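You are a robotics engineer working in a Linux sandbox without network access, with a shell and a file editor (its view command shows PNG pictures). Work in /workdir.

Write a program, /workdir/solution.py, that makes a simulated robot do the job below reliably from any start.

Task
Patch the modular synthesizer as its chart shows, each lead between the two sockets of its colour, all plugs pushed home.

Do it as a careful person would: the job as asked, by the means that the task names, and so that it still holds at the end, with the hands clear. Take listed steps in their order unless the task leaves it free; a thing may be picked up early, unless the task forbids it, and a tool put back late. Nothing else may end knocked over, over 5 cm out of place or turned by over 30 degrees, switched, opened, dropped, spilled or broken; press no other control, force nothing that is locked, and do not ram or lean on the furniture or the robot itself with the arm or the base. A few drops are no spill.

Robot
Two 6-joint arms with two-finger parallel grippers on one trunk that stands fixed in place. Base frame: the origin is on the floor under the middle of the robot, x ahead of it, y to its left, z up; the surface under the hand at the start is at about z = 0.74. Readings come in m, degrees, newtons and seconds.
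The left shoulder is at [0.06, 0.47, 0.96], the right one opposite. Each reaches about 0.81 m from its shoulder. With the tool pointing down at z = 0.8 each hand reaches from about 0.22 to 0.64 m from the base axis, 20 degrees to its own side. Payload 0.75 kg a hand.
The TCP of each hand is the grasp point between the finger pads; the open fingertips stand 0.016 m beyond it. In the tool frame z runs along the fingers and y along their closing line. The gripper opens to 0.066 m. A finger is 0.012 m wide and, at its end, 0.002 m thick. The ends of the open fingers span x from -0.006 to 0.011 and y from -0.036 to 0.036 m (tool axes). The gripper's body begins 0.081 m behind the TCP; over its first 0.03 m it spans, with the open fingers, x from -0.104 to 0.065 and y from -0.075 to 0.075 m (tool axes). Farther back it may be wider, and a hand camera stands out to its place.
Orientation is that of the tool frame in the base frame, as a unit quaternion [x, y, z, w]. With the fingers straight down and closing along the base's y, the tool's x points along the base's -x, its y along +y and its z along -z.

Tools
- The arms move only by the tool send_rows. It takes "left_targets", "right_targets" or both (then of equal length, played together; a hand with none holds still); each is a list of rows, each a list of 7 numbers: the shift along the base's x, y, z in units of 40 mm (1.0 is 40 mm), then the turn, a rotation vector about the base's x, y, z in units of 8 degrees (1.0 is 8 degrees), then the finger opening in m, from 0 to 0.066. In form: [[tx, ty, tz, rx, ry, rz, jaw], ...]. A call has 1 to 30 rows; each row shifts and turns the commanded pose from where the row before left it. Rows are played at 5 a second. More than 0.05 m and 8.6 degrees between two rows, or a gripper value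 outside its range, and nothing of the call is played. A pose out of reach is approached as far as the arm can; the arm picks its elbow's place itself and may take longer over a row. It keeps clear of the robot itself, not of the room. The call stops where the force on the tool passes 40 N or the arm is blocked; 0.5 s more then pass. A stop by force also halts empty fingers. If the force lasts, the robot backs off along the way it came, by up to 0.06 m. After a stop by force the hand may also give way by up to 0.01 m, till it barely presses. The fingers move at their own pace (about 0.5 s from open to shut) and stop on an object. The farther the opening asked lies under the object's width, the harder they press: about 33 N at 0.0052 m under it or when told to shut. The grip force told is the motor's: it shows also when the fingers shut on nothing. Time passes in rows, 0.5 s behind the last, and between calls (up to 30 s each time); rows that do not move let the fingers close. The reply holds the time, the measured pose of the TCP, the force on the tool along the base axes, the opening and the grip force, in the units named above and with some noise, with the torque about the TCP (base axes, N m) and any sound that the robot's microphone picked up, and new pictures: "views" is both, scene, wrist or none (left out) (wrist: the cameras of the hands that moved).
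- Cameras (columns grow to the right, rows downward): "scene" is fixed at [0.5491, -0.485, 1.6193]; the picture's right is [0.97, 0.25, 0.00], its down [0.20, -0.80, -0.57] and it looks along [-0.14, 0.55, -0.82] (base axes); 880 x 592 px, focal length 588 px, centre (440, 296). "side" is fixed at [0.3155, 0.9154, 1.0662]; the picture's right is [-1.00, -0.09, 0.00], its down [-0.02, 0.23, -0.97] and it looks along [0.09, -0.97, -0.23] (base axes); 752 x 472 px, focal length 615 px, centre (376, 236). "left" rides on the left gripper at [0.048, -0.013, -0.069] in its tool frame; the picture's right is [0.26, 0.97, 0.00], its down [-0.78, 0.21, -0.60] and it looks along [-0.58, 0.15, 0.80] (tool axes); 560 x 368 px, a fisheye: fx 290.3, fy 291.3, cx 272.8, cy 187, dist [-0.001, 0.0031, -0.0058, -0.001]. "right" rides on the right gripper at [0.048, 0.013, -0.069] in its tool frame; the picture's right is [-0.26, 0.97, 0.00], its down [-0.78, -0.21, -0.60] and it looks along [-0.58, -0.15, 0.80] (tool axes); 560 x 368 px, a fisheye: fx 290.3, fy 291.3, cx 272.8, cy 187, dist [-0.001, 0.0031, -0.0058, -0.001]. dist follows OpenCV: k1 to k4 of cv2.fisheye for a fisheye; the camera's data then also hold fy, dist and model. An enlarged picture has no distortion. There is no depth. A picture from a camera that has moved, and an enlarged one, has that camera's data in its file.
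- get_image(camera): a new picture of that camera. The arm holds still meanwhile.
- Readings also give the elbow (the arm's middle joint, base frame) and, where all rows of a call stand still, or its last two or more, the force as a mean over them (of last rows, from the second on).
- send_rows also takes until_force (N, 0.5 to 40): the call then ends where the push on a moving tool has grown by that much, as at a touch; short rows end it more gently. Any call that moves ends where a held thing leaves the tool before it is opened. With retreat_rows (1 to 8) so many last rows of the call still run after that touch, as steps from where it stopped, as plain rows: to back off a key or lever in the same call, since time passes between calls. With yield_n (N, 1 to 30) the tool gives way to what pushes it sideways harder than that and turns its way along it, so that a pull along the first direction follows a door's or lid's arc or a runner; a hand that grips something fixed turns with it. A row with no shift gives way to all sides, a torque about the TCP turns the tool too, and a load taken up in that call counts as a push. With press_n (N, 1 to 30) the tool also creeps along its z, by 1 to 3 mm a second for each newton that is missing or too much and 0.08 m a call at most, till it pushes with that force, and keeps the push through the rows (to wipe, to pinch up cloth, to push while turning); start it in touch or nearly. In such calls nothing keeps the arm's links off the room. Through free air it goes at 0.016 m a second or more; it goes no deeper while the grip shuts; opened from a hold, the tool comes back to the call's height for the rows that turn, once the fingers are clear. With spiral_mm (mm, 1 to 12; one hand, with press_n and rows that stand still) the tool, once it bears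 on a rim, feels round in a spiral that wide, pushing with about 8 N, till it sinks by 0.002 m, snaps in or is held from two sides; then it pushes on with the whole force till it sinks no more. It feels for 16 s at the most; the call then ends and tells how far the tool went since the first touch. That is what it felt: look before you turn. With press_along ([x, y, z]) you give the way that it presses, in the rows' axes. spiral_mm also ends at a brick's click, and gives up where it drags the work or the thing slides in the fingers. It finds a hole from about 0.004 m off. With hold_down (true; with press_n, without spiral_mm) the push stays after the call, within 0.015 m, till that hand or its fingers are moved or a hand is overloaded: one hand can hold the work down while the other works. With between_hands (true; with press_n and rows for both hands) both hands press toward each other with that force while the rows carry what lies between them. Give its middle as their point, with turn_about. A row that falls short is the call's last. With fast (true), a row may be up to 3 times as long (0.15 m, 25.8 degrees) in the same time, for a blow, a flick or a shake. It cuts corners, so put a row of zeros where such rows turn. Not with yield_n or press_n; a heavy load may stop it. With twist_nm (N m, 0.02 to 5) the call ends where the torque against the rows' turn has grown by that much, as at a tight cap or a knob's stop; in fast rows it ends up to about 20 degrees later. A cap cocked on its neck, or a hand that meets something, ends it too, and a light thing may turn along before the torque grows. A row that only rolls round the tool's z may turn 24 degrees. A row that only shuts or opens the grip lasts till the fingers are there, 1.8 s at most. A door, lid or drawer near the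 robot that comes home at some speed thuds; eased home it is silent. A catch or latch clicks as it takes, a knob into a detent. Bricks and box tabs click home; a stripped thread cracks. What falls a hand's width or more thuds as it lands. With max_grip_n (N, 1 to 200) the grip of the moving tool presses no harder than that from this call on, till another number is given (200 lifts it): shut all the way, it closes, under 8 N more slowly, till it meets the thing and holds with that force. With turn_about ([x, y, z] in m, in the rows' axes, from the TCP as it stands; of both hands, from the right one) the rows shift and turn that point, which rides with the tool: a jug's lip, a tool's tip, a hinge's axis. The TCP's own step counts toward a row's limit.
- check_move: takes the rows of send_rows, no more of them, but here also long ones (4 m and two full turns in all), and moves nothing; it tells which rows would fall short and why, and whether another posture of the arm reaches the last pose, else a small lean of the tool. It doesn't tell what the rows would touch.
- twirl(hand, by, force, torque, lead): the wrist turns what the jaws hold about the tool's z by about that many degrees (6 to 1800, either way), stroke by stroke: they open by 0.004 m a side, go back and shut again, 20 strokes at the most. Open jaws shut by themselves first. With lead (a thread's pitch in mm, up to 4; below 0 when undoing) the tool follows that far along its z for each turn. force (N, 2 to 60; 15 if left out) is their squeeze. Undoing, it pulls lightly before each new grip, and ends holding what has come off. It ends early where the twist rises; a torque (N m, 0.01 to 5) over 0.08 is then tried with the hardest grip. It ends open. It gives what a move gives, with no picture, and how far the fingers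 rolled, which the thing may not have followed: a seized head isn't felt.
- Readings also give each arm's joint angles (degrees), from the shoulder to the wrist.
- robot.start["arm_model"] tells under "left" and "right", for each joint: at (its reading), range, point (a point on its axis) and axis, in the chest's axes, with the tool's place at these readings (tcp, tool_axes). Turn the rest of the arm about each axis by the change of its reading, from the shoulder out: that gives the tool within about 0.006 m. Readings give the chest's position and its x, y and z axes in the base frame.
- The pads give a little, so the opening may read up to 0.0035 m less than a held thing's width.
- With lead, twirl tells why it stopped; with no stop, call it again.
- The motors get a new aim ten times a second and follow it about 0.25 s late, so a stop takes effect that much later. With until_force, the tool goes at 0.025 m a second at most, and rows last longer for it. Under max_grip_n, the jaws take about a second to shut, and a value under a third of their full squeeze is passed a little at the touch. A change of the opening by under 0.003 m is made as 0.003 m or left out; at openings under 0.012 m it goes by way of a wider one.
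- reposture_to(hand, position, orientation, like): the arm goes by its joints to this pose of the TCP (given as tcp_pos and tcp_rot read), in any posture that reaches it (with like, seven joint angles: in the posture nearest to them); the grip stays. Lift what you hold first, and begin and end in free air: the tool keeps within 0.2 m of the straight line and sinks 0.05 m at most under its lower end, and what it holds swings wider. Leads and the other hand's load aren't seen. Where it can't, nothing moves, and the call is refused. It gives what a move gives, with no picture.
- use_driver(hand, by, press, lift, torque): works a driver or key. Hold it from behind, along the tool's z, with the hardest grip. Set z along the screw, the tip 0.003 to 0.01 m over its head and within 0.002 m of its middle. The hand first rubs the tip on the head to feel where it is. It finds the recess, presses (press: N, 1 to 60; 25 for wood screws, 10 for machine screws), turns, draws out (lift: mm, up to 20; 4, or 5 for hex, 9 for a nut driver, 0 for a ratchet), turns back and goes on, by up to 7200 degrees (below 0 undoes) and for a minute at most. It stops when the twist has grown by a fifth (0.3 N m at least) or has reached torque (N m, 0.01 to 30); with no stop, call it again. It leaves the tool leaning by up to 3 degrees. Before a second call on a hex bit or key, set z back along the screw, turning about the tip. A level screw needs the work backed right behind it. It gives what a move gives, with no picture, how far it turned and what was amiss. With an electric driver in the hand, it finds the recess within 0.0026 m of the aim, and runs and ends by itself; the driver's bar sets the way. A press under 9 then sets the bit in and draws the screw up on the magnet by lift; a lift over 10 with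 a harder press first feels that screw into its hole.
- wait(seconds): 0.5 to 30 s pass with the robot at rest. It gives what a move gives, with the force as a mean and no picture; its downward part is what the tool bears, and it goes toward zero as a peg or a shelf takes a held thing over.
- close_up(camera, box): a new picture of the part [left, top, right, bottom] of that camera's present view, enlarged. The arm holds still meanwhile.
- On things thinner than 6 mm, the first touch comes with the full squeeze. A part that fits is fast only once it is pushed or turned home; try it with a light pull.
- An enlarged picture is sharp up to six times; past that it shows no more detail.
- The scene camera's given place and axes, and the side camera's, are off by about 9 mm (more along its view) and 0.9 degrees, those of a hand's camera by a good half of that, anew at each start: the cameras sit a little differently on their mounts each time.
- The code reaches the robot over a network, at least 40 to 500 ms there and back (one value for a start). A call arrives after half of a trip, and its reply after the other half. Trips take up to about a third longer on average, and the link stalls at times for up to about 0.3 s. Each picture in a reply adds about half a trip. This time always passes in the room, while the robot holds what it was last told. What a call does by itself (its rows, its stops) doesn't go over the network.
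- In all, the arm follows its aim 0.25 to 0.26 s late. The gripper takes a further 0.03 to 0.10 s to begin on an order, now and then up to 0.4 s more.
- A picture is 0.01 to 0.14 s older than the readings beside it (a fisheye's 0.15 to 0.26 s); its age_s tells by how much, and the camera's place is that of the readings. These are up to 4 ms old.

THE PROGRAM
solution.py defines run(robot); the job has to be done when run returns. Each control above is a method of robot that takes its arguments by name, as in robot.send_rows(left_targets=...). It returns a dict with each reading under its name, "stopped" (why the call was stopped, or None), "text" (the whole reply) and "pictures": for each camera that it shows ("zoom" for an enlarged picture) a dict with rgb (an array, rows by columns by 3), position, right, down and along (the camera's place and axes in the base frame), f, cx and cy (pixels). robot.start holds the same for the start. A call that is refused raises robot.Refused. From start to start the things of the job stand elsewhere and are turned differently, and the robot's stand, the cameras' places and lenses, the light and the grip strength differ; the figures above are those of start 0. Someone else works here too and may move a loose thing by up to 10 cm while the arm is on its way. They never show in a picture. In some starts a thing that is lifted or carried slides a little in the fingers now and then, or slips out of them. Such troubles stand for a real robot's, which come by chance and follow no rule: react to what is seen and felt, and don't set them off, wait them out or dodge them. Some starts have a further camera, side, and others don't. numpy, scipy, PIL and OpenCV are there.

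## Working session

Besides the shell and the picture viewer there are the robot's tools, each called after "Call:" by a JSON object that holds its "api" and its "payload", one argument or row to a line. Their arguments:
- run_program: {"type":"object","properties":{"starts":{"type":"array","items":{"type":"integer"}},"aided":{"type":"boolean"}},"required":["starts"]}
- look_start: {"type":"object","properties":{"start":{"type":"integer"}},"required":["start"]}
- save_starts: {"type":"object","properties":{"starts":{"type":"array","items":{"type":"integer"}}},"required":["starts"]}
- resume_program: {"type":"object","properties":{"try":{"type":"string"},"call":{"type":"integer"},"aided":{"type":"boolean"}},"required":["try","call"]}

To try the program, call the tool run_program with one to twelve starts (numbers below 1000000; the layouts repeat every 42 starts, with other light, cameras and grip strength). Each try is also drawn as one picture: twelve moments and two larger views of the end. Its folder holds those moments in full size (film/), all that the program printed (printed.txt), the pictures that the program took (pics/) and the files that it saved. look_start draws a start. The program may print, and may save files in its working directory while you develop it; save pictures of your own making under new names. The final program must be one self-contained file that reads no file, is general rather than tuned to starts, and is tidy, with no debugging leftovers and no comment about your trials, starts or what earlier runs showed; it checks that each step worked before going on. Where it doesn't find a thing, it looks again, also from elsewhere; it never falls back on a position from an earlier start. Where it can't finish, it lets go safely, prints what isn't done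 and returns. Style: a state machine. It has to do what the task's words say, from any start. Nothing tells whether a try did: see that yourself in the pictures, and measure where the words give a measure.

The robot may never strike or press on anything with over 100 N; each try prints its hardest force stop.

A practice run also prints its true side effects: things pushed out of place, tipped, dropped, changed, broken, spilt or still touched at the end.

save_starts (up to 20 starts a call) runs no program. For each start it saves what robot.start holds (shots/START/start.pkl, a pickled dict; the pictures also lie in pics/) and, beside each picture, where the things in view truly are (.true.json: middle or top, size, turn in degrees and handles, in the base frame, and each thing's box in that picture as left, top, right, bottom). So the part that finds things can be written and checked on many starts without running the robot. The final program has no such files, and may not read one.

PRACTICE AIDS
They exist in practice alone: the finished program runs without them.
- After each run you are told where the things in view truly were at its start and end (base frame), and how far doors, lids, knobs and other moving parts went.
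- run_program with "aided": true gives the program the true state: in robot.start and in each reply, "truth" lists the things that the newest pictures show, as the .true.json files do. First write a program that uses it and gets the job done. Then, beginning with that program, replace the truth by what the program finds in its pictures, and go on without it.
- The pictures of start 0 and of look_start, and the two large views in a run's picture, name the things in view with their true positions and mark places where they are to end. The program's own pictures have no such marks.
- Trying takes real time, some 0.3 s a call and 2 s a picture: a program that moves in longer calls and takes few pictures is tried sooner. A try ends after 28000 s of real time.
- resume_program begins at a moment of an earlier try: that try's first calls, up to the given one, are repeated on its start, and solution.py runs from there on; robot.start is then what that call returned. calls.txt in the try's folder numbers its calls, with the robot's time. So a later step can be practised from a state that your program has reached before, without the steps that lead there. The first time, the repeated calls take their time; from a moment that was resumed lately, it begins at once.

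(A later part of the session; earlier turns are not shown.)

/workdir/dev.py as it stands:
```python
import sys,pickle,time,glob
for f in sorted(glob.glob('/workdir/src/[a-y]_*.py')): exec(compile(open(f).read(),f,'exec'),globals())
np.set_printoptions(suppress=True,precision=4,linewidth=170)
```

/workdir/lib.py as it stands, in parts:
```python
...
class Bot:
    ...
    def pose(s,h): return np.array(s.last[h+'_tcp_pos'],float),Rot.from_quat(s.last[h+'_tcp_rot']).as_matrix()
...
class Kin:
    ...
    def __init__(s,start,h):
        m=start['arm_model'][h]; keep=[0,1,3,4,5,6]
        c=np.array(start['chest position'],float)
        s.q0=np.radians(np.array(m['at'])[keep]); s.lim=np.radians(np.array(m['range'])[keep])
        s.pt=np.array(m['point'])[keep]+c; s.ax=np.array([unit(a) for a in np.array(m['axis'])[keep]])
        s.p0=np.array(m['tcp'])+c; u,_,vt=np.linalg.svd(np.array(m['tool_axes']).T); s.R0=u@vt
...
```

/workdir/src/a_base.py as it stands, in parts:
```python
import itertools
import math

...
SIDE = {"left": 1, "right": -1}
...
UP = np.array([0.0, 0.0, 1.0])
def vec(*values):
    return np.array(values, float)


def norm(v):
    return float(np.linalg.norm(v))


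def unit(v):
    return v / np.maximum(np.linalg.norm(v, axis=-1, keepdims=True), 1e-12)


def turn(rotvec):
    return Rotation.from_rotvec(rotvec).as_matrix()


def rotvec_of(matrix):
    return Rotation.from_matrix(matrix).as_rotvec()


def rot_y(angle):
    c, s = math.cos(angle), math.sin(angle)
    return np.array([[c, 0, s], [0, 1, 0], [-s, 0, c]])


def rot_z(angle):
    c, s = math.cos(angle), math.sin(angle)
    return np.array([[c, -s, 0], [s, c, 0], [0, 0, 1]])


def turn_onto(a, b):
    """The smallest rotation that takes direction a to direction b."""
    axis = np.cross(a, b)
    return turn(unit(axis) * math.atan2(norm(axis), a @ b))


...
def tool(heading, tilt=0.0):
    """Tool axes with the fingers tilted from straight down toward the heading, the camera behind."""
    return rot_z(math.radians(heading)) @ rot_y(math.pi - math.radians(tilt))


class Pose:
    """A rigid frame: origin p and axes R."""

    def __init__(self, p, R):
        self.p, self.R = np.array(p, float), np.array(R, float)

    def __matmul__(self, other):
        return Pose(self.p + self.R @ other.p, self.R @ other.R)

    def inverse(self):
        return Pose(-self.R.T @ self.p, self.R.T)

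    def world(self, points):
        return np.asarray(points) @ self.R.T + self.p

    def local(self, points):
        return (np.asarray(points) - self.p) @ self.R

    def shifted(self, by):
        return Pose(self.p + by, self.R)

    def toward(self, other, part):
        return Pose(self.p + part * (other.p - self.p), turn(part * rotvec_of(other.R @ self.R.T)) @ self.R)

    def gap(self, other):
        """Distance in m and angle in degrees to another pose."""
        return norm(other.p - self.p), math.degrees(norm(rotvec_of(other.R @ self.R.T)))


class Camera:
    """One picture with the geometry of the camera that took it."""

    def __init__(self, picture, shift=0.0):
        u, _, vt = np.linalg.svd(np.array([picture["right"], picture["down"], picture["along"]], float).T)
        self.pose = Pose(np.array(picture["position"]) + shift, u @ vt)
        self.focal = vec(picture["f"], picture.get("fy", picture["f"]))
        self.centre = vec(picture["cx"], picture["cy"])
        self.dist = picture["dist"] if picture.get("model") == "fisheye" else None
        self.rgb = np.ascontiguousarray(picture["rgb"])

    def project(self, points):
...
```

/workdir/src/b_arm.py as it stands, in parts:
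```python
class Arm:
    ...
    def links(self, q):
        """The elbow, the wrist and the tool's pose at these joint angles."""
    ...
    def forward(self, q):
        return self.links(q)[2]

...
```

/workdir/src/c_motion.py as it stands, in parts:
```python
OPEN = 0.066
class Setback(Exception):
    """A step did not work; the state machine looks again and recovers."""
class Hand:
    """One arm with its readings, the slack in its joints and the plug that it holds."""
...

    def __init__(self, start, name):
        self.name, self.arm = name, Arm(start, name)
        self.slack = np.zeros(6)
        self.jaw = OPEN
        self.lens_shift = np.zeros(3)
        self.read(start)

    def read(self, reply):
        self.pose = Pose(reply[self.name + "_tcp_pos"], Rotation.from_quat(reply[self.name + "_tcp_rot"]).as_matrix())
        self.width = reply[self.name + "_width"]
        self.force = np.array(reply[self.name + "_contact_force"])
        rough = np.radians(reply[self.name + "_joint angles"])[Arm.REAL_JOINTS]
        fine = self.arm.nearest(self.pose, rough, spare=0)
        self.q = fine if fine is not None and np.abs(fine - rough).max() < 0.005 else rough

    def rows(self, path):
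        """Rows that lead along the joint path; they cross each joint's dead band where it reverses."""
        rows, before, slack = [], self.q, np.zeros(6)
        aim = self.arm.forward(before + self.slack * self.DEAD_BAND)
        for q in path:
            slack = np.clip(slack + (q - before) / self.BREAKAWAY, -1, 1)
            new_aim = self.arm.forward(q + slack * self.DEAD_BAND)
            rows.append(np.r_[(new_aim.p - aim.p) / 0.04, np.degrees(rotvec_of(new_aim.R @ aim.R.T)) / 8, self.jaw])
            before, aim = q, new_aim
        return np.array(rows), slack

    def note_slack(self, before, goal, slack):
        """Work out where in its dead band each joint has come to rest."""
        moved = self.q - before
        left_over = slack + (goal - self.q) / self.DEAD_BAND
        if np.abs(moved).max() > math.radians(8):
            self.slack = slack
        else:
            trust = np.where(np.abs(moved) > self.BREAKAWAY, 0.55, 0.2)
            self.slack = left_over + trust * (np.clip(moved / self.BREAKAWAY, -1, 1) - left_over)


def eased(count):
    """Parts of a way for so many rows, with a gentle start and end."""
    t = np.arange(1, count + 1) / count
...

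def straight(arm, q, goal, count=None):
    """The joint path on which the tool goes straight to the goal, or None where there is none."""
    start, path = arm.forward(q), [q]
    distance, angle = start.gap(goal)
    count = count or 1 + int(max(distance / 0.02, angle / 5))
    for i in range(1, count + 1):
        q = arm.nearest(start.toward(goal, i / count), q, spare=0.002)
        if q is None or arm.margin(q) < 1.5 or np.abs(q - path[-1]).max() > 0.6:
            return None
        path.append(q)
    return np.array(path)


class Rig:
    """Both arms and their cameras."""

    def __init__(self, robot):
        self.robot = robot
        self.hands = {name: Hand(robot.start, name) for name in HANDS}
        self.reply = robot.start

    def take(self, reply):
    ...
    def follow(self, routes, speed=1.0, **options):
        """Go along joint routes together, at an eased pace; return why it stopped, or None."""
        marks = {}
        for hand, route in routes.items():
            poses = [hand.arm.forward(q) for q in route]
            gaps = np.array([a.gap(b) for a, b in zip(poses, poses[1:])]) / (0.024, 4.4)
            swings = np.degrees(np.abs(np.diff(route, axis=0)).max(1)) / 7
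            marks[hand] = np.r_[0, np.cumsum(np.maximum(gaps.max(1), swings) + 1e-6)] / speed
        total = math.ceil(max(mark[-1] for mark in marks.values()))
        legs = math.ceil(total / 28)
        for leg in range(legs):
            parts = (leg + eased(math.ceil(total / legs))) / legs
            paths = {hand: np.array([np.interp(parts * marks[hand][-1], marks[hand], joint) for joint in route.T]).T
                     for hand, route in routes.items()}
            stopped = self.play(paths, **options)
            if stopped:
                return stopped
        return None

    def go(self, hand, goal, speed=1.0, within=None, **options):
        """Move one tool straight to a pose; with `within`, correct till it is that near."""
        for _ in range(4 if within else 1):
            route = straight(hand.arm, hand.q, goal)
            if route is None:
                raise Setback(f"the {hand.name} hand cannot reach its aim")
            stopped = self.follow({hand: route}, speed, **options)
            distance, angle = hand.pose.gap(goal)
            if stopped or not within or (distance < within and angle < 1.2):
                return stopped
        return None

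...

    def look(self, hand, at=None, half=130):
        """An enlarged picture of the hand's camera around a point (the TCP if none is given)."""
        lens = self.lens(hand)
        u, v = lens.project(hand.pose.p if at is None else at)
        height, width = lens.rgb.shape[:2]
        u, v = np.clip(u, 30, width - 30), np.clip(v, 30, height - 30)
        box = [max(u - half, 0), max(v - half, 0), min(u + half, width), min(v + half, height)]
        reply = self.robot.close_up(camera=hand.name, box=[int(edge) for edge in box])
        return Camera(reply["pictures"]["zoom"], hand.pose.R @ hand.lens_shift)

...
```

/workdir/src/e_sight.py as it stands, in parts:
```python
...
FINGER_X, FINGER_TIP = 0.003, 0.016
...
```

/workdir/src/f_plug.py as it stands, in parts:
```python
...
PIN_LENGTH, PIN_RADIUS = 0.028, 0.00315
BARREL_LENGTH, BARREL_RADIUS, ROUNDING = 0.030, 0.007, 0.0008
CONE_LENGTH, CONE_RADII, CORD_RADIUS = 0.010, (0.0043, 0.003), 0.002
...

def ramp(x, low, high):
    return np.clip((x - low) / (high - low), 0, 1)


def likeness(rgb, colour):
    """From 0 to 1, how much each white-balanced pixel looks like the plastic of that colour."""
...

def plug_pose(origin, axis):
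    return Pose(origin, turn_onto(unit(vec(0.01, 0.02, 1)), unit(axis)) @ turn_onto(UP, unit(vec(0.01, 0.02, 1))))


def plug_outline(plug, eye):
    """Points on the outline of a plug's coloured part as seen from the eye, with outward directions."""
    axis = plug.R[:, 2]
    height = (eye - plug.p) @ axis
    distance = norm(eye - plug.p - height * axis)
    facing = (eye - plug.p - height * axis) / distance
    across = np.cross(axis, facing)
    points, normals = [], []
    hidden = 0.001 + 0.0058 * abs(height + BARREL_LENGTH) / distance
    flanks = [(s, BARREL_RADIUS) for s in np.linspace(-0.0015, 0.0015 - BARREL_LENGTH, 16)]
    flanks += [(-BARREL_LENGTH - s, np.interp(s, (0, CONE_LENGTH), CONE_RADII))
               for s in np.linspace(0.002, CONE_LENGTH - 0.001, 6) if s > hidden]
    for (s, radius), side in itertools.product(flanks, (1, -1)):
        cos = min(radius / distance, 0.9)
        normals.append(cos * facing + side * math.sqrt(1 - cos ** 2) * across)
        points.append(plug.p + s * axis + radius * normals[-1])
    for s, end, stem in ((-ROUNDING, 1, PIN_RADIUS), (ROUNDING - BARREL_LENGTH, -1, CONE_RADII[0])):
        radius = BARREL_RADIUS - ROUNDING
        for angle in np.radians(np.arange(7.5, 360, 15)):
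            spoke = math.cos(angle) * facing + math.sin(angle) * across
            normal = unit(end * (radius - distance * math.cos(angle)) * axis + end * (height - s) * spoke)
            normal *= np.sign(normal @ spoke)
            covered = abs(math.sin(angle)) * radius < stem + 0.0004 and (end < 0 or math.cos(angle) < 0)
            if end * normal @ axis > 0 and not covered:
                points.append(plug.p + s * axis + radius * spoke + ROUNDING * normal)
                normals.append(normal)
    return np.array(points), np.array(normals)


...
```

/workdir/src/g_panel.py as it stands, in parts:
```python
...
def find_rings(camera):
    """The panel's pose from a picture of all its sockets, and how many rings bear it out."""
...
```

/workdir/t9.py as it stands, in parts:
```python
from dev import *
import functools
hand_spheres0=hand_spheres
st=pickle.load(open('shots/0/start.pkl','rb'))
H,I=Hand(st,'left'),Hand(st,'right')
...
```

Call:
{"api": "run_program", "payload": {
  "starts": [1,3]
}}

```text
start 1: the program ran to its end; ended at 96 s after 45 calls; force stops 0; side effects: none; picture: runs/010_start1/film.png
truly, at the start (base frame, m): red synthesizer lead middle [0.255, 0.236, 0.745]; red synthesizer plug middle [0.224, 0.136, 0.747], turned 172.0 degrees; red synthesizer plug middle [0.261, 0.138, 0.747], turned -157.0 degrees; yellow synthesizer lead middle [0.246, -0.41, 0.743]; yellow synthesizer plug middle [0.26, -0.308, 0.747], turned 107.0 degrees; yellow synthesizer plug middle [0.298, -0.322, 0.747], turned 36.0 degrees; blue synthesizer lead middle [0.301, 0.239, 0.744]; blue synthesizer plug middle [0.307, 0.138, 0.747], turned 16.0 degrees; blue synthesizer plug middle [0.337, 0.145, 0.747], turned 10.0 degrees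; white synthesizer lead middle [0.381, -0.405, 0.743]; white synthesizer plug middle [0.349, -0.308, 0.747], turned 133.0 degrees; white synthesizer plug middle [0.389, -0.304, 0.747], turned 62.0 degrees; purple synthesizer lead middle [0.398, 0.233, 0.743]; purple synthesizer plug middle [0.395, 0.131, 0.747], turned 45.0 degrees; purple synthesizer plug middle [0.434, 0.138, 0.747], turned 161.0 degrees; orange synthesizer lead middle [0.445, -0.401, 0.743]
truly, at the end (base frame, m): red synthesizer lead middle [0.255, 0.236, 0.745]; red synthesizer plug middle [0.224, 0.136, 0.747], turned 172.0 degrees; red synthesizer plug middle [0.261, 0.138, 0.747], turned -157.0 degrees; yellow synthesizer lead middle [0.246, -0.41, 0.743]; yellow synthesizer plug middle [0.26, -0.308, 0.747], turned 107.0 degrees; yellow synthesizer plug middle [0.298, -0.322, 0.747], turned 36.0 degrees; blue synthesizer lead middle [0.301, 0.239, 0.744]; blue synthesizer plug middle [0.307, 0.138, 0.747], turned 16.0 degrees; blue synthesizer plug middle [0.337, 0.145, 0.747], turned 10.0 degrees; white synthesizer lead middle [0.381, -0.405, 0.743]; white synthesizer plug middle [0.349, -0.308, 0.747], turned 133.0 degrees; white synthesizer plug middle [0.389, -0.304, 0.747], turned 62.0 degrees; purple synthesizer lead middle [0.398, 0.233, 0.743]; purple synthesizer plug middle [0.395, 0.131, 0.747], turned 45.0 degrees; purple synthesizer plug middle [0.434, 0.138, 0.747], turned 161.0 degrees; orange synthesizer lead middle [0.445, -0.401, 0.743]
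left [-2.3  0.2 10.4] 0.49800742
right [ 7.1 -1.7  1.8] 0.47396994
scene [ 0.3673 -0.1029  0.7926] [-0.1  0.2  3.8] 15
skip 0 10
skip -45 10
skip -90 10
skip -130 10
left -50 35 0 15 [-9. 16. 23.] base [ 0.  -0.2  0.3] tool [-0.3 -0.1 -0.1] [ 67.  22.  92. -18.  34.  30.]
skip -50 -10
skip 30 0
left -50 25 30 14 [-9. 17. 23.] base [ 0.2 -0.2  0.4] tool [-0.4  0.2 -0.2] [ 65.  30.  71.  -6.  55. -12.]
left -50 25 -30 15 [-9. 17. 23.] base [-0.2 -0.   0.2] tool [ 0.1 -0.2 -0.2] [ 66.  30.  70. -10.  57.  50.]
left -50 20 0 7 [-8. 17. 21.] base [-0.7 -0.5  0. ] tool [ 0.  -0.9 -0. ] [64. 46. 50. -4. 65. 15.]
skip -45 10
right 0 10 0 15 [-13.  10.  16.] base [-0.1  3.3 -2.9] tool [0.6 3.3 2.8] [57. 18. 85. -9. 72. 59.]
right -45 10 0 15 [-13.  16.  17.] base [ 0.3  3.6 -2.7] tool [-2.2  2.3  3.1] [50. 13. 92.  0. 66.  6.]
right -90 10 0 15 [-14.  22.  22.] base [ 0.7  3.7 -2.3] tool [-3.2 -0.8  2.9] [ 44.  16.  87.   9.  71. -49.]
right -130 10 0 15 [-16.  24.  25.] base [ 0.7  4.  -1.9] tool [-2.2 -3.1  2.4] [ 42.  24.  75.  11.  81. -90.]
right -50 35 0 15 [-1.  9. 11.] base [ 0.2  3.7 -3.6] tool [-0.5  2.3  4.6] [ 52.  -9. 131.  -6.  24.   6.]
right -50 -10 0 14 [-14.  17.  23.] base [ 0.1  3.1 -1.6] tool [-2.7  1.9  1.1] [ 50.  42.  45.   0. 103.  -0.]
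right 30 0 0 10 [36. 16. 16.] base [ 0.1  3.3 -2.3] tool [1.6 3.  2.1] [51. 26. 70. -1. 85. 81.]
right -50 25 30 15 [-8. 13. 13.] base [ 0.3  3.9 -3.1] tool [-0.3  2.7  4.2] [ 50.  -3. 117.   2.  41.  29.]
right -50 25 -30 15 [-7. 15. 14.] base [ 0.5  3.7 -3.2] tool [-2.3  0.8  4.3] [ 50.  -1. 117.   2.  40. -32.]
right -50 20 0 13 [-5. 14. 16.] base [ 0.5  3.2 -3.5] tool [-1.4  1.7  4.2] [ 50.  12. 108.  -1.  41.   1.]
right -45 10 0 15 [-13.  15.  17.] base [ 0.2  3.5 -2.7] tool [-2.1  2.4  3.1] [51. 13. 92. -1. 65.  7.]

start 3: the program ran to its end; ended at 74 s after 47 calls; force stops 0; side effects: none; picture: runs/010_start3/film.png
truly, at the start (base frame, m): red synthesizer lead middle [0.316, 0.3, 0.743]; red synthesizer plug middle [0.283, 0.204, 0.747], turned 27.0 degrees; red synthesizer plug middle [0.322, 0.198, 0.747], turned 144.0 degrees; yellow synthesizer lead middle [0.359, -0.34, 0.743]; yellow synthesizer plug middle [0.308, -0.251, 0.747], turned 145.0 degrees; yellow synthesizer plug middle [0.346, -0.239, 0.747], turned 74.0 degrees; blue synthesizer lead middle [0.404, 0.286, 0.743]; blue synthesizer plug middle [0.377, 0.188, 0.747], turned 32.0 degrees; blue synthesizer plug middle [0.417, 0.185, 0.747], turned 148.0 degrees; white synthesizer lead middle [0.435, -0.386, 0.743]; white synthesizer plug middle [0.415, -0.286, 0.747], turned 126.0 degrees; white synthesizer plug middle [0.455, -0.286, 0.747], turned 56.0 degrees; purple synthesizer lead middle [0.543, 0.288, 0.743]; purple synthesizer plug middle [0.497, 0.197, 0.747], turned 20.0 degrees; purple synthesizer plug middle [0.536, 0.186, 0.747], turned 137.0 degrees; orange synthesizer lead middle [0.644, -0.331, 0.743]
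truly, at the end (base frame, m): red synthesizer lead middle [0.316, 0.3, 0.743]; red synthesizer plug middle [0.283, 0.204, 0.747], turned 27.0 degrees; red synthesizer plug middle [0.322, 0.198, 0.747], turned 144.0 degrees; yellow synthesizer lead middle [0.359, -0.34, 0.743]; yellow synthesizer plug middle [0.308, -0.251, 0.747], turned 145.0 degrees; yellow synthesizer plug middle [0.346, -0.239, 0.747], turned 74.0 degrees; blue synthesizer lead middle [0.404, 0.286, 0.743]; blue synthesizer plug middle [0.377, 0.188, 0.747], turned 32.0 degrees; blue synthesizer plug middle [0.417, 0.185, 0.747], turned 148.0 degrees; white synthesizer lead middle [0.435, -0.386, 0.743]; white synthesizer plug middle [0.415, -0.286, 0.747], turned 126.0 degrees; white synthesizer plug middle [0.455, -0.286, 0.747], turned 56.0 degrees; purple synthesizer lead middle [0.543, 0.288, 0.743]; purple synthesizer plug middle [0.497, 0.197, 0.747], turned 20.0 degrees; purple synthesizer plug middle [0.536, 0.186, 0.747], turned 137.0 degrees; orange synthesizer lead middle [0.644, -0.331, 0.743]
left [-6.7  5.2  9.3] 0.42091173
right [-2.  -2.4  3.6] 0.5257043
scene [ 0.4327 -0.003   0.8065] [-1.6 -0.9 28.4] 0
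left 0 10 0 14 [  5. -40.  12.] base [ -0.7   0.6 -25.1] tool [ 4.9  0.  24.7] [ 57.  57.  15.  -9. 104.  55.]
left -45 10 0 14 [  2. -36.   9.] base [ -0.5   0.6 -24.3] tool [ 4.5  0.6 23.8] [52. 40. 45.  0. 85.  7.]
left -90 10 0 15 [  2. -38.  10.] base [ -0.7   0.2 -24.5] tool [ 4.8  0.  24. ] [ 47.  47.  31.   9.  95. -42.]
skip -130 10
left -50 35 0 14 [  5. -33.  14.] base [ -0.2   0.5 -23.2] tool [13.7 -0.4 18.8] [ 53.  10. 105.  -7.  31.   8.]
skip -50 -10
skip 30 0
left -50 25 30 15 [  3. -35.  12.] base [  0.    0.4 -23.8] tool [ 9.2 -4.4 21.6] [ 52.  19.  86.   0.  50. -28.]
left -50 25 -30 14 [  3. -35.  12.] base [ -0.4   0.6 -23.7] tool [ 9.3  4.6 21.3] [53. 19. 85. -4. 52. 35.]
left -50 20 0 13 [  4. -34.  10.] base [ -0.3   0.  -23.9] tool [ 8.1  0.2 22.4] [52. 33. 71.  0. 57.  2.]
left -45 10 0 13 [  1. -36.   9.] base [ -0.3   0.6 -24.5] tool [ 5.   0.1 24. ] [53. 40. 45. -2. 85.  8.]
right 0 10 0 14 [  4. -26.   6.] base [  1.5   2.2 -22.4] tool [ 2.   2.7 22.3] [57. 52. 26. -8. 99. 55.]
right -45 10 0 15 [  4. -25.   6.] base [  1.6   2.  -22.4] tool [ 1.2 -0.1 22.6] [52. 39. 48. -0. 84.  7.]
right -90 10 0 9 [ 56. -18.   6.] base [  2.8  -0.1 -22.3] tool [ 4.1 -3.3 21.8] [ 47.  44.  37.   8.  92. -43.]
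skip -130 10
right -50 35 0 15 [  7. -26.   5.] base [  1.1   1.3 -23.2] tool [11.9  0.3 20.1] [ 53.   9. 106.  -5.  30.   6.]
skip -50 -10
skip 30 0
right -50 25 30 15 [  5. -26.   6.] base [  1.4   1.8 -23. ] tool [ 6.6 -3.4 21.9] [52. 18. 87. -2. 50. 34.]
right -50 25 -30 14 [  5. -24.   6.] base [  1.3   1.5 -22.9] tool [ 6.9  3.2 21.7] [ 51.  18.  87.   1.  50. -30.]
right -50 20 0 13 [  6. -25.   6.] base [  1.6   1.7 -22.8] tool [ 5.5  0.3 22.2] [52. 32. 72. -2. 56.  3.]
right -45 10 0 15 [  4. -26.   8.] base [  1.4   2.  -22.5] tool [ 1.7  0.5 22.6] [52. 39. 48. -1. 84.  8.]
```

```bash
cd /workdir && cat > t10.py <<'E'
from dev import *
st=pickle.load(open('shots/0/start.pkl','rb'))
for r,shifts in(('010_start1',{'left':(-2.3,.2,10.4),'right':(7.1,-1.7,1.8)}),('010_start3',{'left':(-6.7,5.2,9.3),'right':(-2,-2.4,3.6)})):
    O=[]
    for e in pickle.load(open(f'runs/{r}/log.pkl','rb')):
        if e['tag']!='view': continue
        h=Hand(st,e['cam']); h.read(e['last']); c=Camera(e['pic'],h.pose.R@np.array(shifts[h.name])*1e-3); P,n=find_rings(c)
        if n>=13: O.append((h,h.pose.inverse()@P,h.pose.local(c.pose.p)))
    for model in('joints','+cam','+base','+sag','rigid'):
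        def res(x):
            P=Pose((x[0],x[1],PANEL_Z),rot_z(x[2])); out=[]
            for h,T,eye in O:
                k=3+(h.name=='right')*21; p=x[k:k+21]; q=h.q+p[:6]*(model!='rigid')
                if model=='+sag':
                    e,w,t=h.arm.links(h.q); s=h.arm.shoulder; rad=unit((w-s)*(1,1,0))
                    q=q+vec(0,p[15]*((t.p-s)@rad),p[16]*((t.p-e)@rad),0,p[17]*((t.p-w)@rad),0)
                F=h.arm.forward(q)
                if model in('+base','rigid'): F=Pose(p[9:12]+h.arm.shoulder,turn(p[12:15]))@F.shifted(-h.arm.shoulder)
                if model!='joints': F=F@Pose(eye,turn(p[6:9]))@Pose(-eye,np.eye(3))
                Q=F@T; out.append(np.r_[(Q.p-P.p)/0.0015,rotvec_of(Q.R@P.R.T)/0.005])
            sg=np.r_[[.01,.02,.02,.05,.05,.05],[.01]*3,[.01]*3,[.03]*3,[.05]*6]
            return np.r_[np.ravel(out),x[3:]/np.tile(sg,2)]
        s=least_squares(res,np.r_[.4,0,0,np.zeros(42)]); R=s.fun[:6*len(O)].reshape(-1,6)
        print(r,model,len(O),'mm',(R[:,:3].std(0)*1.5).round(1),'deg',np.degrees(R[:,3:].std(0)*.005).round(2),s.x[:2],round(s.cost,1))
        if model in('+cam','+base'): print('   ',np.degrees(s.x[3:12]).round(1),np.degrees(s.x[24:33]).round(1),(s.x[33:36]*1e3).round(),np.degrees(s.x[36:39]).round(1))
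E
python3 t10.py
```

```text
010_start1 joints 13 mm [0.9 1.3 0.5] deg [0.13 0.17 0.11] [ 0.3679 -0.0819] 17.6
010_start1 +cam 13 mm [0.5 0.5 0.4] deg [0.14 0.1  0.1 ] [ 0.3676 -0.0817] 10.2
    [-1.   0.6  0.1  0.1 -0.4 -0.3 -0.1 -0.2 -0.1] [ 1.  -0.1  0.6 -3.  -3.  -1.5 -0.3  0.3 -0.3] [0. 0. 0.] [0. 0. 0.]
010_start1 +base 13 mm [0.5 0.5 0.4] deg [0.12 0.1  0.07] [ 0.3661 -0.0822] 6.2
    [-0.1  0.1  0.3  0.2 -0.3  0.  -0.1 -0.2 -0. ] [ 0.1 -0.   0.3 -3.4 -2.7 -1.5 -0.2  0.3 -0.2] [-3. -0. -2.] [0.4 0.2 0.9]
010_start1 +sag 13 mm [0.5 0.5 0.4] deg [0.14 0.1  0.1 ] [ 0.3677 -0.0816] 10.1
010_start1 rigid 13 mm [4.2 2.3 3.5] deg [0.22 0.19 0.45] [ 0.3529 -0.0845] 132.0
010_start3 joints 15 mm [0.8 1.  1.1] deg [0.17 0.13 0.15] [ 0.4396 -0.0269] 17.9
010_start3 +cam 15 mm [0.8 1.  1.1] deg [0.14 0.13 0.16] [ 0.4392 -0.0267] 16.8
    [-0.1  0.6 -0.4 -1.5  1.5  1.  -0.1 -0.1 -0.3] [ 0.5  0.1  0.6 -1.  -1.   0.9 -0.  -0.1  0. ] [0. 0. 0.] [0. 0. 0.]
010_start3 +base 15 mm [0.7 1.  1.2] deg [0.13 0.13 0.14] [ 0.438  -0.0271] 15.6
    [ 0.   0.2 -0.4 -1.7  1.5  0.9 -0.2 -0.2 -0.2] [ 0.1  0.   0.6 -0.9 -1.1  1.3 -0.  -0.1  0. ] [-1. -1.  0.] [-0.2 -0.2  0.5]
010_start3 +sag 15 mm [0.8 1.  1.1] deg [0.14 0.13 0.16] [ 0.4391 -0.0266] 16.6
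010_start3 rigid 15 mm [1.2 1.6 1.4] deg [0.17 0.14 0.41] [ 0.4392 -0.03  ] 43.6
```

```bash
cd /workdir
python3 - <<'E'
s=open('/workdir/src/a_base.py').read()
a=s.index("def rot_y"); b=s.index("def turn_onto")
s=s[:a]+'''def rot_about(axis, angle):
    """Rotation matrices about one coordinate axis, for an angle or an array of angles."""
    i, j = (axis + 1) % 3, (axis + 2) % 3
    matrix = np.zeros(np.shape(angle) + (3, 3))
    matrix[..., axis, axis] = 1
    matrix[..., i, i] = matrix[..., j, j] = np.cos(angle)
    matrix[..., j, i] = np.sin(angle)
    matrix[..., i, j] = -matrix[..., j, i]
    return matrix


rot_x, rot_y, rot_z = (functools.partial(rot_about, axis) for axis in range(3))


'''+s[b:]
s=s.replace("import itertools\n","import functools\nimport itertools\n")
s=s.replace("""def unit(v):""","""def length(v):
    return np.linalg.norm(v, axis=-1)


def over(x):
    return np.maximum(x, 0)


def ramp(x, low, high):
    return np.clip((x - low) / (high - low), 0, 1)


def unit(v):""")
s=s.replace("rot_z(math.radians(heading)) @ rot_y(math.pi - math.radians(tilt))","rot_z(np.radians(heading)) @ rot_y(math.pi - np.radians(tilt))")
a=s.index("class Pose"); b=s.index("    def local")
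s=s[:a]+'''class Pose:
    """A rigid frame, or an array of them: origin p and axes R."""

    def __init__(self, p, R):
        self.p, self.R = np.array(p, float), np.array(R, float)

    def __matmul__(self, other):
        return Pose(self.p + (self.R @ other.p[..., None])[..., 0], self.R @ other.R)

    def __getitem__(self, index):
        return Pose(self.p[index], self.R[index])

    @property
    def z(self):
        return self.R[..., 2]

    def inverse(self):
        back = np.swapaxes(self.R, -1, -2)
        return Pose(-(back @ self.p[..., None])[..., 0], back)

    def ahead(self, distance):
        """The same frame moved along its own z."""
        return Pose(self.p + np.asarray(distance)[..., None] * self.z, self.R)

    def world(self, points):
        return np.asarray(points) @ self.R.T + self.p

'''+s[b:]
s=s.replace("def __init__(self, picture, shift=0.0):","def __init__(self, picture):").replace('Pose(np.array(picture["position"]) + shift, u @ vt)','Pose(picture["position"], u @ vt)')
open('/workdir/src/a_base.py','w').write(s)
s=open('/workdir/src/f_plug.py').read()
s=s.replace('''def ramp(x, low, high):
    return np.clip((x - low) / (high - low), 0, 1)


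''','')
a=s.index("def plug_pose"); b=s.index("def plug_outline")
s=s[:a]+'''def plug_pose(origin, axis, across=(0.6, 0.8, 0.01)):
    """A plug's frame with its y as near to `across` as the axis allows."""
    x = unit(np.cross(across, axis))
    return Pose(origin, np.c_[x, np.cross(unit(axis), x), unit(axis)])


'''+s[b:]
open('/workdir/src/f_plug.py','w').write(s)
E
cat > src/b_arm.py <<'E'
class Arm:
    """Closed-form kinematics of one arm, for single postures or arrays of them."""

    UPPER, OFFSET, FORE, HAND = 0.3, 0.0595, 0.3, 0.2
    REAL_JOINTS = [0, 1, 3, 4, 5, 6]

    def __init__(self, start, name):
        model = start["arm_model"][name]
        self.shoulder = np.array(model["point"][1]) + start["chest position"]
        self.low, self.high = np.radians(model["range"])[self.REAL_JOINTS].T
        self.low[2], self.low[4] = math.radians(10), math.radians(8)  # elbow and wrist stay bent to one side
        self.sign = -SIDE[name]

    def links(self, q):
        """The elbow, the wrist and the tool's pose at these joint angles."""
        q = np.moveaxis(q, -1, 0)
        upper = rot_z(self.sign * q[0]) @ rot_y(q[1])
        fore = upper @ rot_y(q[2])
        axes = fore @ rot_z(self.sign * q[3]) @ rot_y(q[4]) @ rot_z(self.sign * q[5])
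        elbow = self.shoulder + upper @ vec(self.OFFSET, 0, self.UPPER)
        wrist = elbow + self.FORE * fore[..., 2]
        return elbow, wrist, Pose(wrist, axes).ahead(self.HAND)

    def forward(self, q):
        return self.links(q)[2]

    def posture(self, pose):
        """The joint angles for a pose. Out of reach, the elbow's angle goes on falling below its limit."""
        reach = pose.ahead(-self.HAND).p - self.shoulder
        upper, distance = math.hypot(self.UPPER, self.OFFSET), length(reach)
        swing = np.arctan2(reach[..., 1], reach[..., 0])
        crank = math.atan2(self.OFFSET, self.UPPER)
        bend = np.arccos(np.clip((distance ** 2 - upper ** 2 - self.FORE ** 2) / (2 * upper * self.FORE), -1, 1))
        lift = (np.arctan2(length(reach[..., :2]), reach[..., 2]) - crank
                - np.arctan2(self.FORE * np.sin(bend), upper + self.FORE * np.cos(bend)))
        W = np.swapaxes(rot_z(swing) @ rot_y(lift + bend + crank), -1, -2) @ pose.R
        return np.stack([self.sign * swing, lift, bend + crank - 10 * over(distance - upper - self.FORE),
                         self.sign * np.arctan2(W[..., 1, 2], W[..., 0, 2]), np.arccos(np.clip(W[..., 2, 2], -1, 1)),
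                         self.sign * np.arctan2(W[..., 2, 1], -W[..., 2, 0])], -1)

    def strain(self, q, margin=14):
        """By how many degrees the joints come nearer to their limits than the margin."""
        return over(margin - np.degrees(np.minimum(q - self.low, self.high - q))).sum(-1)
E
python3 - <<'E'
s=open('/workdir/src/c_motion.py').read()
a=s.index("    def __init__(self, start, name):"); b=s.index("    def note_slack")
s=s[:a]+'''    def __init__(self, start, name):
        self.name, self.arm = name, Arm(start, name)
        self.offsets, self.slack, self.lens_shift = np.zeros(6), np.zeros(6), np.zeros(3)
        self.gains = np.ones(3, np.float32)
        self.jaw = OPEN
        self.hold, self.held = None, None
        self.read(start)
        self.fisheye = Camera(start["pictures"][name])
        self.mount = self.pose.inverse() @ self.fisheye.pose

    def read(self, reply):
        self.width = reply[self.name + "_width"]
        self.force = np.array(reply[self.name + "_contact_force"])
        self.locate(Pose(reply[self.name + "_tcp_pos"], Rotation.from_quat(reply[self.name + "_tcp_rot"]).as_matrix()))

    def locate(self, told):
        """Take the tool's pose as the motors tell it, and correct it by the joints' offsets."""
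        self.q = self.arm.posture(told) + self.offsets
        self.pose = self.arm.forward(self.q)

    @property
    def eye(self):
        return self.pose @ self.mount.shifted(self.lens_shift)

    @property
    def plug(self):
        return self.pose @ self.held

    def rows(self, path):
        """Rows that lead along the joint path; they cross each joint's dead band where it reverses."""
        slacks, slack = [self.slack], np.zeros(6)
        for change in np.diff([self.q, *path], axis=0):
            slack = np.clip(slack + change / self.BREAKAWAY, -1, 1)
            slacks.append(slack)
        aims = self.arm.forward(np.array([self.q, *path]) - self.offsets + np.array(slacks) * self.DEAD_BAND)
        turns = rotvec_of(aims.R[1:] @ np.swapaxes(aims.R[:-1], 1, 2))
        return np.c_[np.diff(aims.p, axis=0) / 0.04, np.degrees(turns) / 8, np.full(len(path), self.jaw)], slack

'''+s[b:]
a=s.index("def straight"); b=s.index("class Rig")
s=s[:a]+'''def straight(hand, goal):
    """The joint route on which the tool goes straight to the goal."""
    distance, angle = hand.pose.gap(goal)
    parts = np.linspace(0, 1, 2 + int(max(distance / 0.015, angle / 4)))
    route = np.array([hand.arm.posture(hand.pose.toward(goal, part)) for part in parts])
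    strain = hand.arm.strain(route, margin=3)
    if strain.max() > strain[0] + 0.5 or np.abs(np.diff(route, axis=0)).max() > 0.8:
        raise Setback(f"the {hand.name} hand cannot reach its aim")
    return route


'''+s[b:]
s=s.replace('''            route = straight(hand.arm, hand.q, goal)
            if route is None:
                raise Setback(f"the {hand.name} hand cannot reach its aim")
            stopped = self.follow({hand: route}, speed, **options)
''','''            stopped = self.follow({hand: straight(hand, goal)}, speed, **options)
''')
s=s.replace('''            poses = [hand.arm.forward(q) for q in route]
            gaps = np.array([a.gap(b) for a, b in zip(poses, poses[1:])]) / (0.024, 4.4)
''','''            poses = hand.arm.forward(route)
            gaps = np.array([poses[i].gap(poses[i + 1]) for i in range(len(route) - 1)]) / (0.024, 4.4)
''')
a=s.index("    def look(")
s=s[:a]+'''    def picture(self, hand, box):
        """An enlarged picture of a part of the hand's view, with the camera at its corrected place."""
        camera = Camera(self.robot.close_up(camera=hand.name, box=[int(edge) for edge in box])["pictures"]["zoom"])
        hand.locate(camera.pose @ hand.mount.inverse())
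        camera.pose = hand.eye
        return camera

    def look(self, hand, point, radius):
        """An enlarged picture of what lies within a radius of a point."""
        hand.fisheye.pose = hand.eye
        height, width = hand.fisheye.rgb.shape[:2]
        half = np.clip(hand.fisheye.focal[0] * math.atan2(radius, norm(point - hand.eye.p)), 45, 200)
        u, v = np.clip(hand.fisheye.project(point), 10, (width - 10, height - 10))
        return self.picture(hand, [max(u - half, 0), max(v - half, 0), min(u + half, width), min(v + half, height)])
'''
open('/workdir/src/c_motion.py','w').write(s)
E
rm src/d_room.py; cat > src/h_room.py <<'E'
CORD_LENGTH = 0.27
PLUG_BACK = BARREL_LENGTH + CONE_LENGTH
FINGER_SPHERES = 12
CHANCE = np.random.default_rng(1)


def hand_spheres(name, opening):
    """The gripper as spheres (x, y, z, radius) in the tool frame, the fingers first."""
    spheres = []
    for back, side in itertools.product((0.004, 0.012, 0.022, 0.036, 0.054, 0.075), (1, -1)):
        radius = 0.0045 + 0.22 * back
        spheres.append((FINGER_X, side * (opening / 2 + 0.2 * back), FINGER_TIP - back, radius))
    spheres += [(0, y, -0.1, 0.026) for y in np.linspace(-0.054, 0.054, 5)]
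    spheres += [(0, 0, z, 0.038) for z in (-0.135, -0.17, -0.2)]
    spheres += [(-0.087, 0, -0.117, 0.03), (-0.05, 0, -0.125, 0.022), (0.05, -0.013 * SIDE[name], -0.074, 0.019)]
    return np.array(spheres)


def body(hand, q, opening=None):
    """Gripper, forearm and held plug at these joint angles, as sphere centres in the base frame and radii."""
    elbow, wrist, pose = hand.arm.links(q)
    spheres = hand_spheres(hand.name, hand.width if opening is None else opening)
    centres = spheres[:, :3] @ np.swapaxes(pose.R, -1, -2) + pose.p[..., None, :]
    forearm = elbow[..., None, :] + np.linspace(0, 0.8, 5)[:, None] * (wrist - elbow)[..., None, :]
    return np.concatenate([centres, forearm], -2), np.r_[spheres[:, 3], np.full(5, 0.042)]


def without_fingers(spheres):
    return spheres[0][..., FINGER_SPHERES:, :], spheres[1][FINGER_SPHERES:]


def beads(start, end, count, radius):
    """A row of spheres between two points."""
    return start[..., None, :] + np.linspace(0, 1, count)[:, None] * (end - start)[..., None, :], np.full(count, radius)


def hanging_spot(plug):
    """About where the front of the other plug's barrel hangs when only this one is held."""
    return plug.ahead(-PLUG_BACK - 0.03).p - vec(0, 0, CORD_LENGTH + PLUG_BACK - 0.045) - 0.03 * plug.z[..., 2:] * -UP


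def gap_between(a, b):
    """The least distance between two sets of spheres."""
    squares = (a[0] ** 2).sum(-1)[..., :, None] + (b[0] ** 2).sum(-1)[..., None, :] - 2 * a[0] @ np.swapaxes(b[0], -1, -2)
    return (np.sqrt(over(squares)) - a[1][:, None] - b[1]).min((-1, -2))


def lack(gap, wanted):
    """Millimetres by which a gap falls short."""
    return 1000 * over(wanted - gap)


class Room:
    """What the hands keep clear of, as boxes."""

    def __init__(self):
        self.panel = None
        self.chart = None
        self.seated = {}

    def blocks(self, cords):
        """Boxes as (frame, low corner, high corner); with `cords`, the space that patched leads take up too."""
        base = Pose(np.zeros(3), np.eye(3))
        blocks = [(base, (-1, -2, 0), (2, 2, TABLE_Z)), (base, (-1, -2, 0), (0.175, 2, 0.835))]
        if self.panel:
            blocks += [(self.panel, (-0.085, -0.152, -0.1), (0.147, 0.152, 0.003)),
                       (self.panel, (0.08, -0.13, 0), (0.112, 0.13, 0.03))]
            blocks += [(self.panel, SOCKETS[socket] - (0.006, 0.006, 0), SOCKETS[socket] + (0.006, 0.006, 0.042))
                       for socket in self.seated]
            if cords and len(self.seated) > 1:
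                spots = np.array([SOCKETS[socket] for socket in self.seated])
                blocks.append((self.panel, spots.min(0) - (0.03, 0.03, 0), spots.max(0) + (0.03, 0.03, 0.1)))
        if self.chart:
            blocks.append(self.chart)
        return blocks

    def gap(self, spheres, cords=True):
        """The least distance from a set of spheres to the room."""
        gaps = []
        for frame, low, high in self.blocks(cords):
            inside = frame.local(spheres[0])
            beyond = np.maximum(low - inside, inside - high)
            gaps.append((length(over(beyond)) - over(-beyond.max(-1)) - spheres[1]).min(-1))
        return np.min(gaps, axis=0)


def minimise(cost, low, high, count=600, rounds=6, start=None):
    """Search a box of parameters; cost(rows) gives each row's faults and its dislike. Returns the best row and its faults."""
    low, high = np.array(low, float), np.array(high, float)
    rows = CHANCE.uniform(low, high, (2 * count, len(low)))
    if start is not None:
        rows[0] = start
    for step in range(rounds + 1):
        faults, dislike = cost(rows)
        order = np.argsort(faults + dislike)[:count // 20]
        if step == rounds:
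            return rows[order[0]], float(faults[order[0]]), float(dislike[order[0]])
        parents = np.repeat(rows[order], 19, axis=0)
        rows = np.vstack([rows[order], parents + CHANCE.normal(size=parents.shape) * (high - low) * 0.1 * 0.6 ** step])
        rows = np.clip(rows, low, high)


class Planner:
    """Finds routes that keep the arms off the room and each other, and the lead slack and free."""

    def __init__(self, hands, room):
        self.hands, self.room = hands, room
        self.anchor = None
        self.dangling = False

    def faults(self, postures, moving, margin=0.025):
        """Millimetres of missing clearance for arrays of postures of both hands."""
        bodies = {hand: body(hand, q) for hand, q in postures.items()}
        faults = lack(gap_between(*bodies.values()), margin + 0.005)
        for hand in moving:
            faults = faults + lack(self.room.gap(bodies[hand]), margin)
        plugs = {hand: hand.arm.forward(q) @ hand.held for hand, q in postures.items() if hand.hold}
        for hand, plug in plugs.items():
            shape = beads(plug.ahead(PIN_LENGTH).p, plug.ahead(-PLUG_BACK).p, 3, 0.007)
            other = next(bodies[other] for other in bodies if other is not hand)
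            faults = faults + lack(self.room.gap(shape), 0.012) + lack(gap_between(shape, other), 0.015)
        ends = list(plugs.values()) + ([self.anchor] if self.anchor else [])
        if len(ends) == 2:
            a, b = (end.ahead(-PLUG_BACK - 0.03).p for end in ends)
            faults = faults + lack(CORD_LENGTH - 0.06 - length(a - b), 0)
            cord = beads(*np.broadcast_arrays(a, b), 8, 0.002)
        elif plugs:
            cord = beads(ends[0].ahead(-PLUG_BACK - 0.03).p, hanging_spot(ends[0]) - PIN_LENGTH * UP, 10, 0.01)
            faults = faults + 0.5 * lack(self.room.gap(cord), 0.01)
        else:
            return faults
        for hand, spheres in bodies.items():
            faults = faults + 0.5 * lack(gap_between(cord, without_fingers(spheres) if hand.hold else spheres), 0 if hand.hold else 0.02)
        return faults

    def routes(self, goals):
        """Joint routes for the hands that have goals: curves bent away from whatever is in the way."""
        t = np.linspace(0, 1, 21)[:, None]
        bends = np.c_[t * (1 - t) ** 2, t ** 2 * (1 - t)] * 6.75

        def curves(rows):
            pulls = rows.reshape(len(rows), len(goals), 2, 6)
            return {hand: hand.q + t * (goal - hand.q) + bends @ pulls[:, k] for k, (hand, goal) in enumerate(goals.items())}

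        def cost(rows):
            moving = curves(rows)
            faults = self.faults({hand: moving.get(hand, hand.q) for hand in self.hands}, goals)
            faults = faults + sum(hand.arm.strain(q, margin=8) for hand, q in moving.items())
            excused = np.maximum(faults[:, :1] * (1 - t.T) ** 3, faults[:, -1:] * t.T ** 3)
            return over(faults - excused).max(1) + over(faults - excused).mean(1), 4 * length(rows)

        best = np.zeros(12 * len(goals))
        faults = cost(best[None])[0][0]
        for span in (0.25, 0.5):
            if faults > 3:
                limit = np.tile(vec(1, 1, 1, 1.5, 1.5, 1.5) * span, 2 * len(goals))
                best, faults, _ = minimise(cost, -limit, limit, count=120, rounds=7, start=best)
        return {hand: curve[0] for hand, curve in curves(best[None]).items()}, faults
E
python3 - <<'E'
from dev import *
st=pickle.load(open('shots/0/start.pkl','rb')); h=Hand(st,'left'); print(np.degrees(h.q),h.pose.p,st['left_joint angles'],h.mount.p, st['pictures']['left']['position'],st['pictures']['left']['right'])
r=Hand(st,'right'); room=Room(); room.panel=Pose((.43,0,.81),np.eye(3)); P=Planner([h,r],room)
t=time.time(); print(P.routes({h:h.arm.posture(Pose((.4,-.1,1),tool(-50,50))),r:r.arm.posture(Pose((.3,-.35,.9),tool(50,0)))})[1],time.time()-t)
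E
```

```text
[31.8614  1.7103 80.726  -0.0275 98.3896 31.743 ] [0.3683 0.2786 1.0974] [31.9, 1.8, 0.0, 80.7, -0.1, 98.4, 31.8] [ 0.0481 -0.013  -0.0699] [0.321  0.2651 1.1678] [-0.2545  0.967   0.0127]
0.0 0.001997232437133789
```

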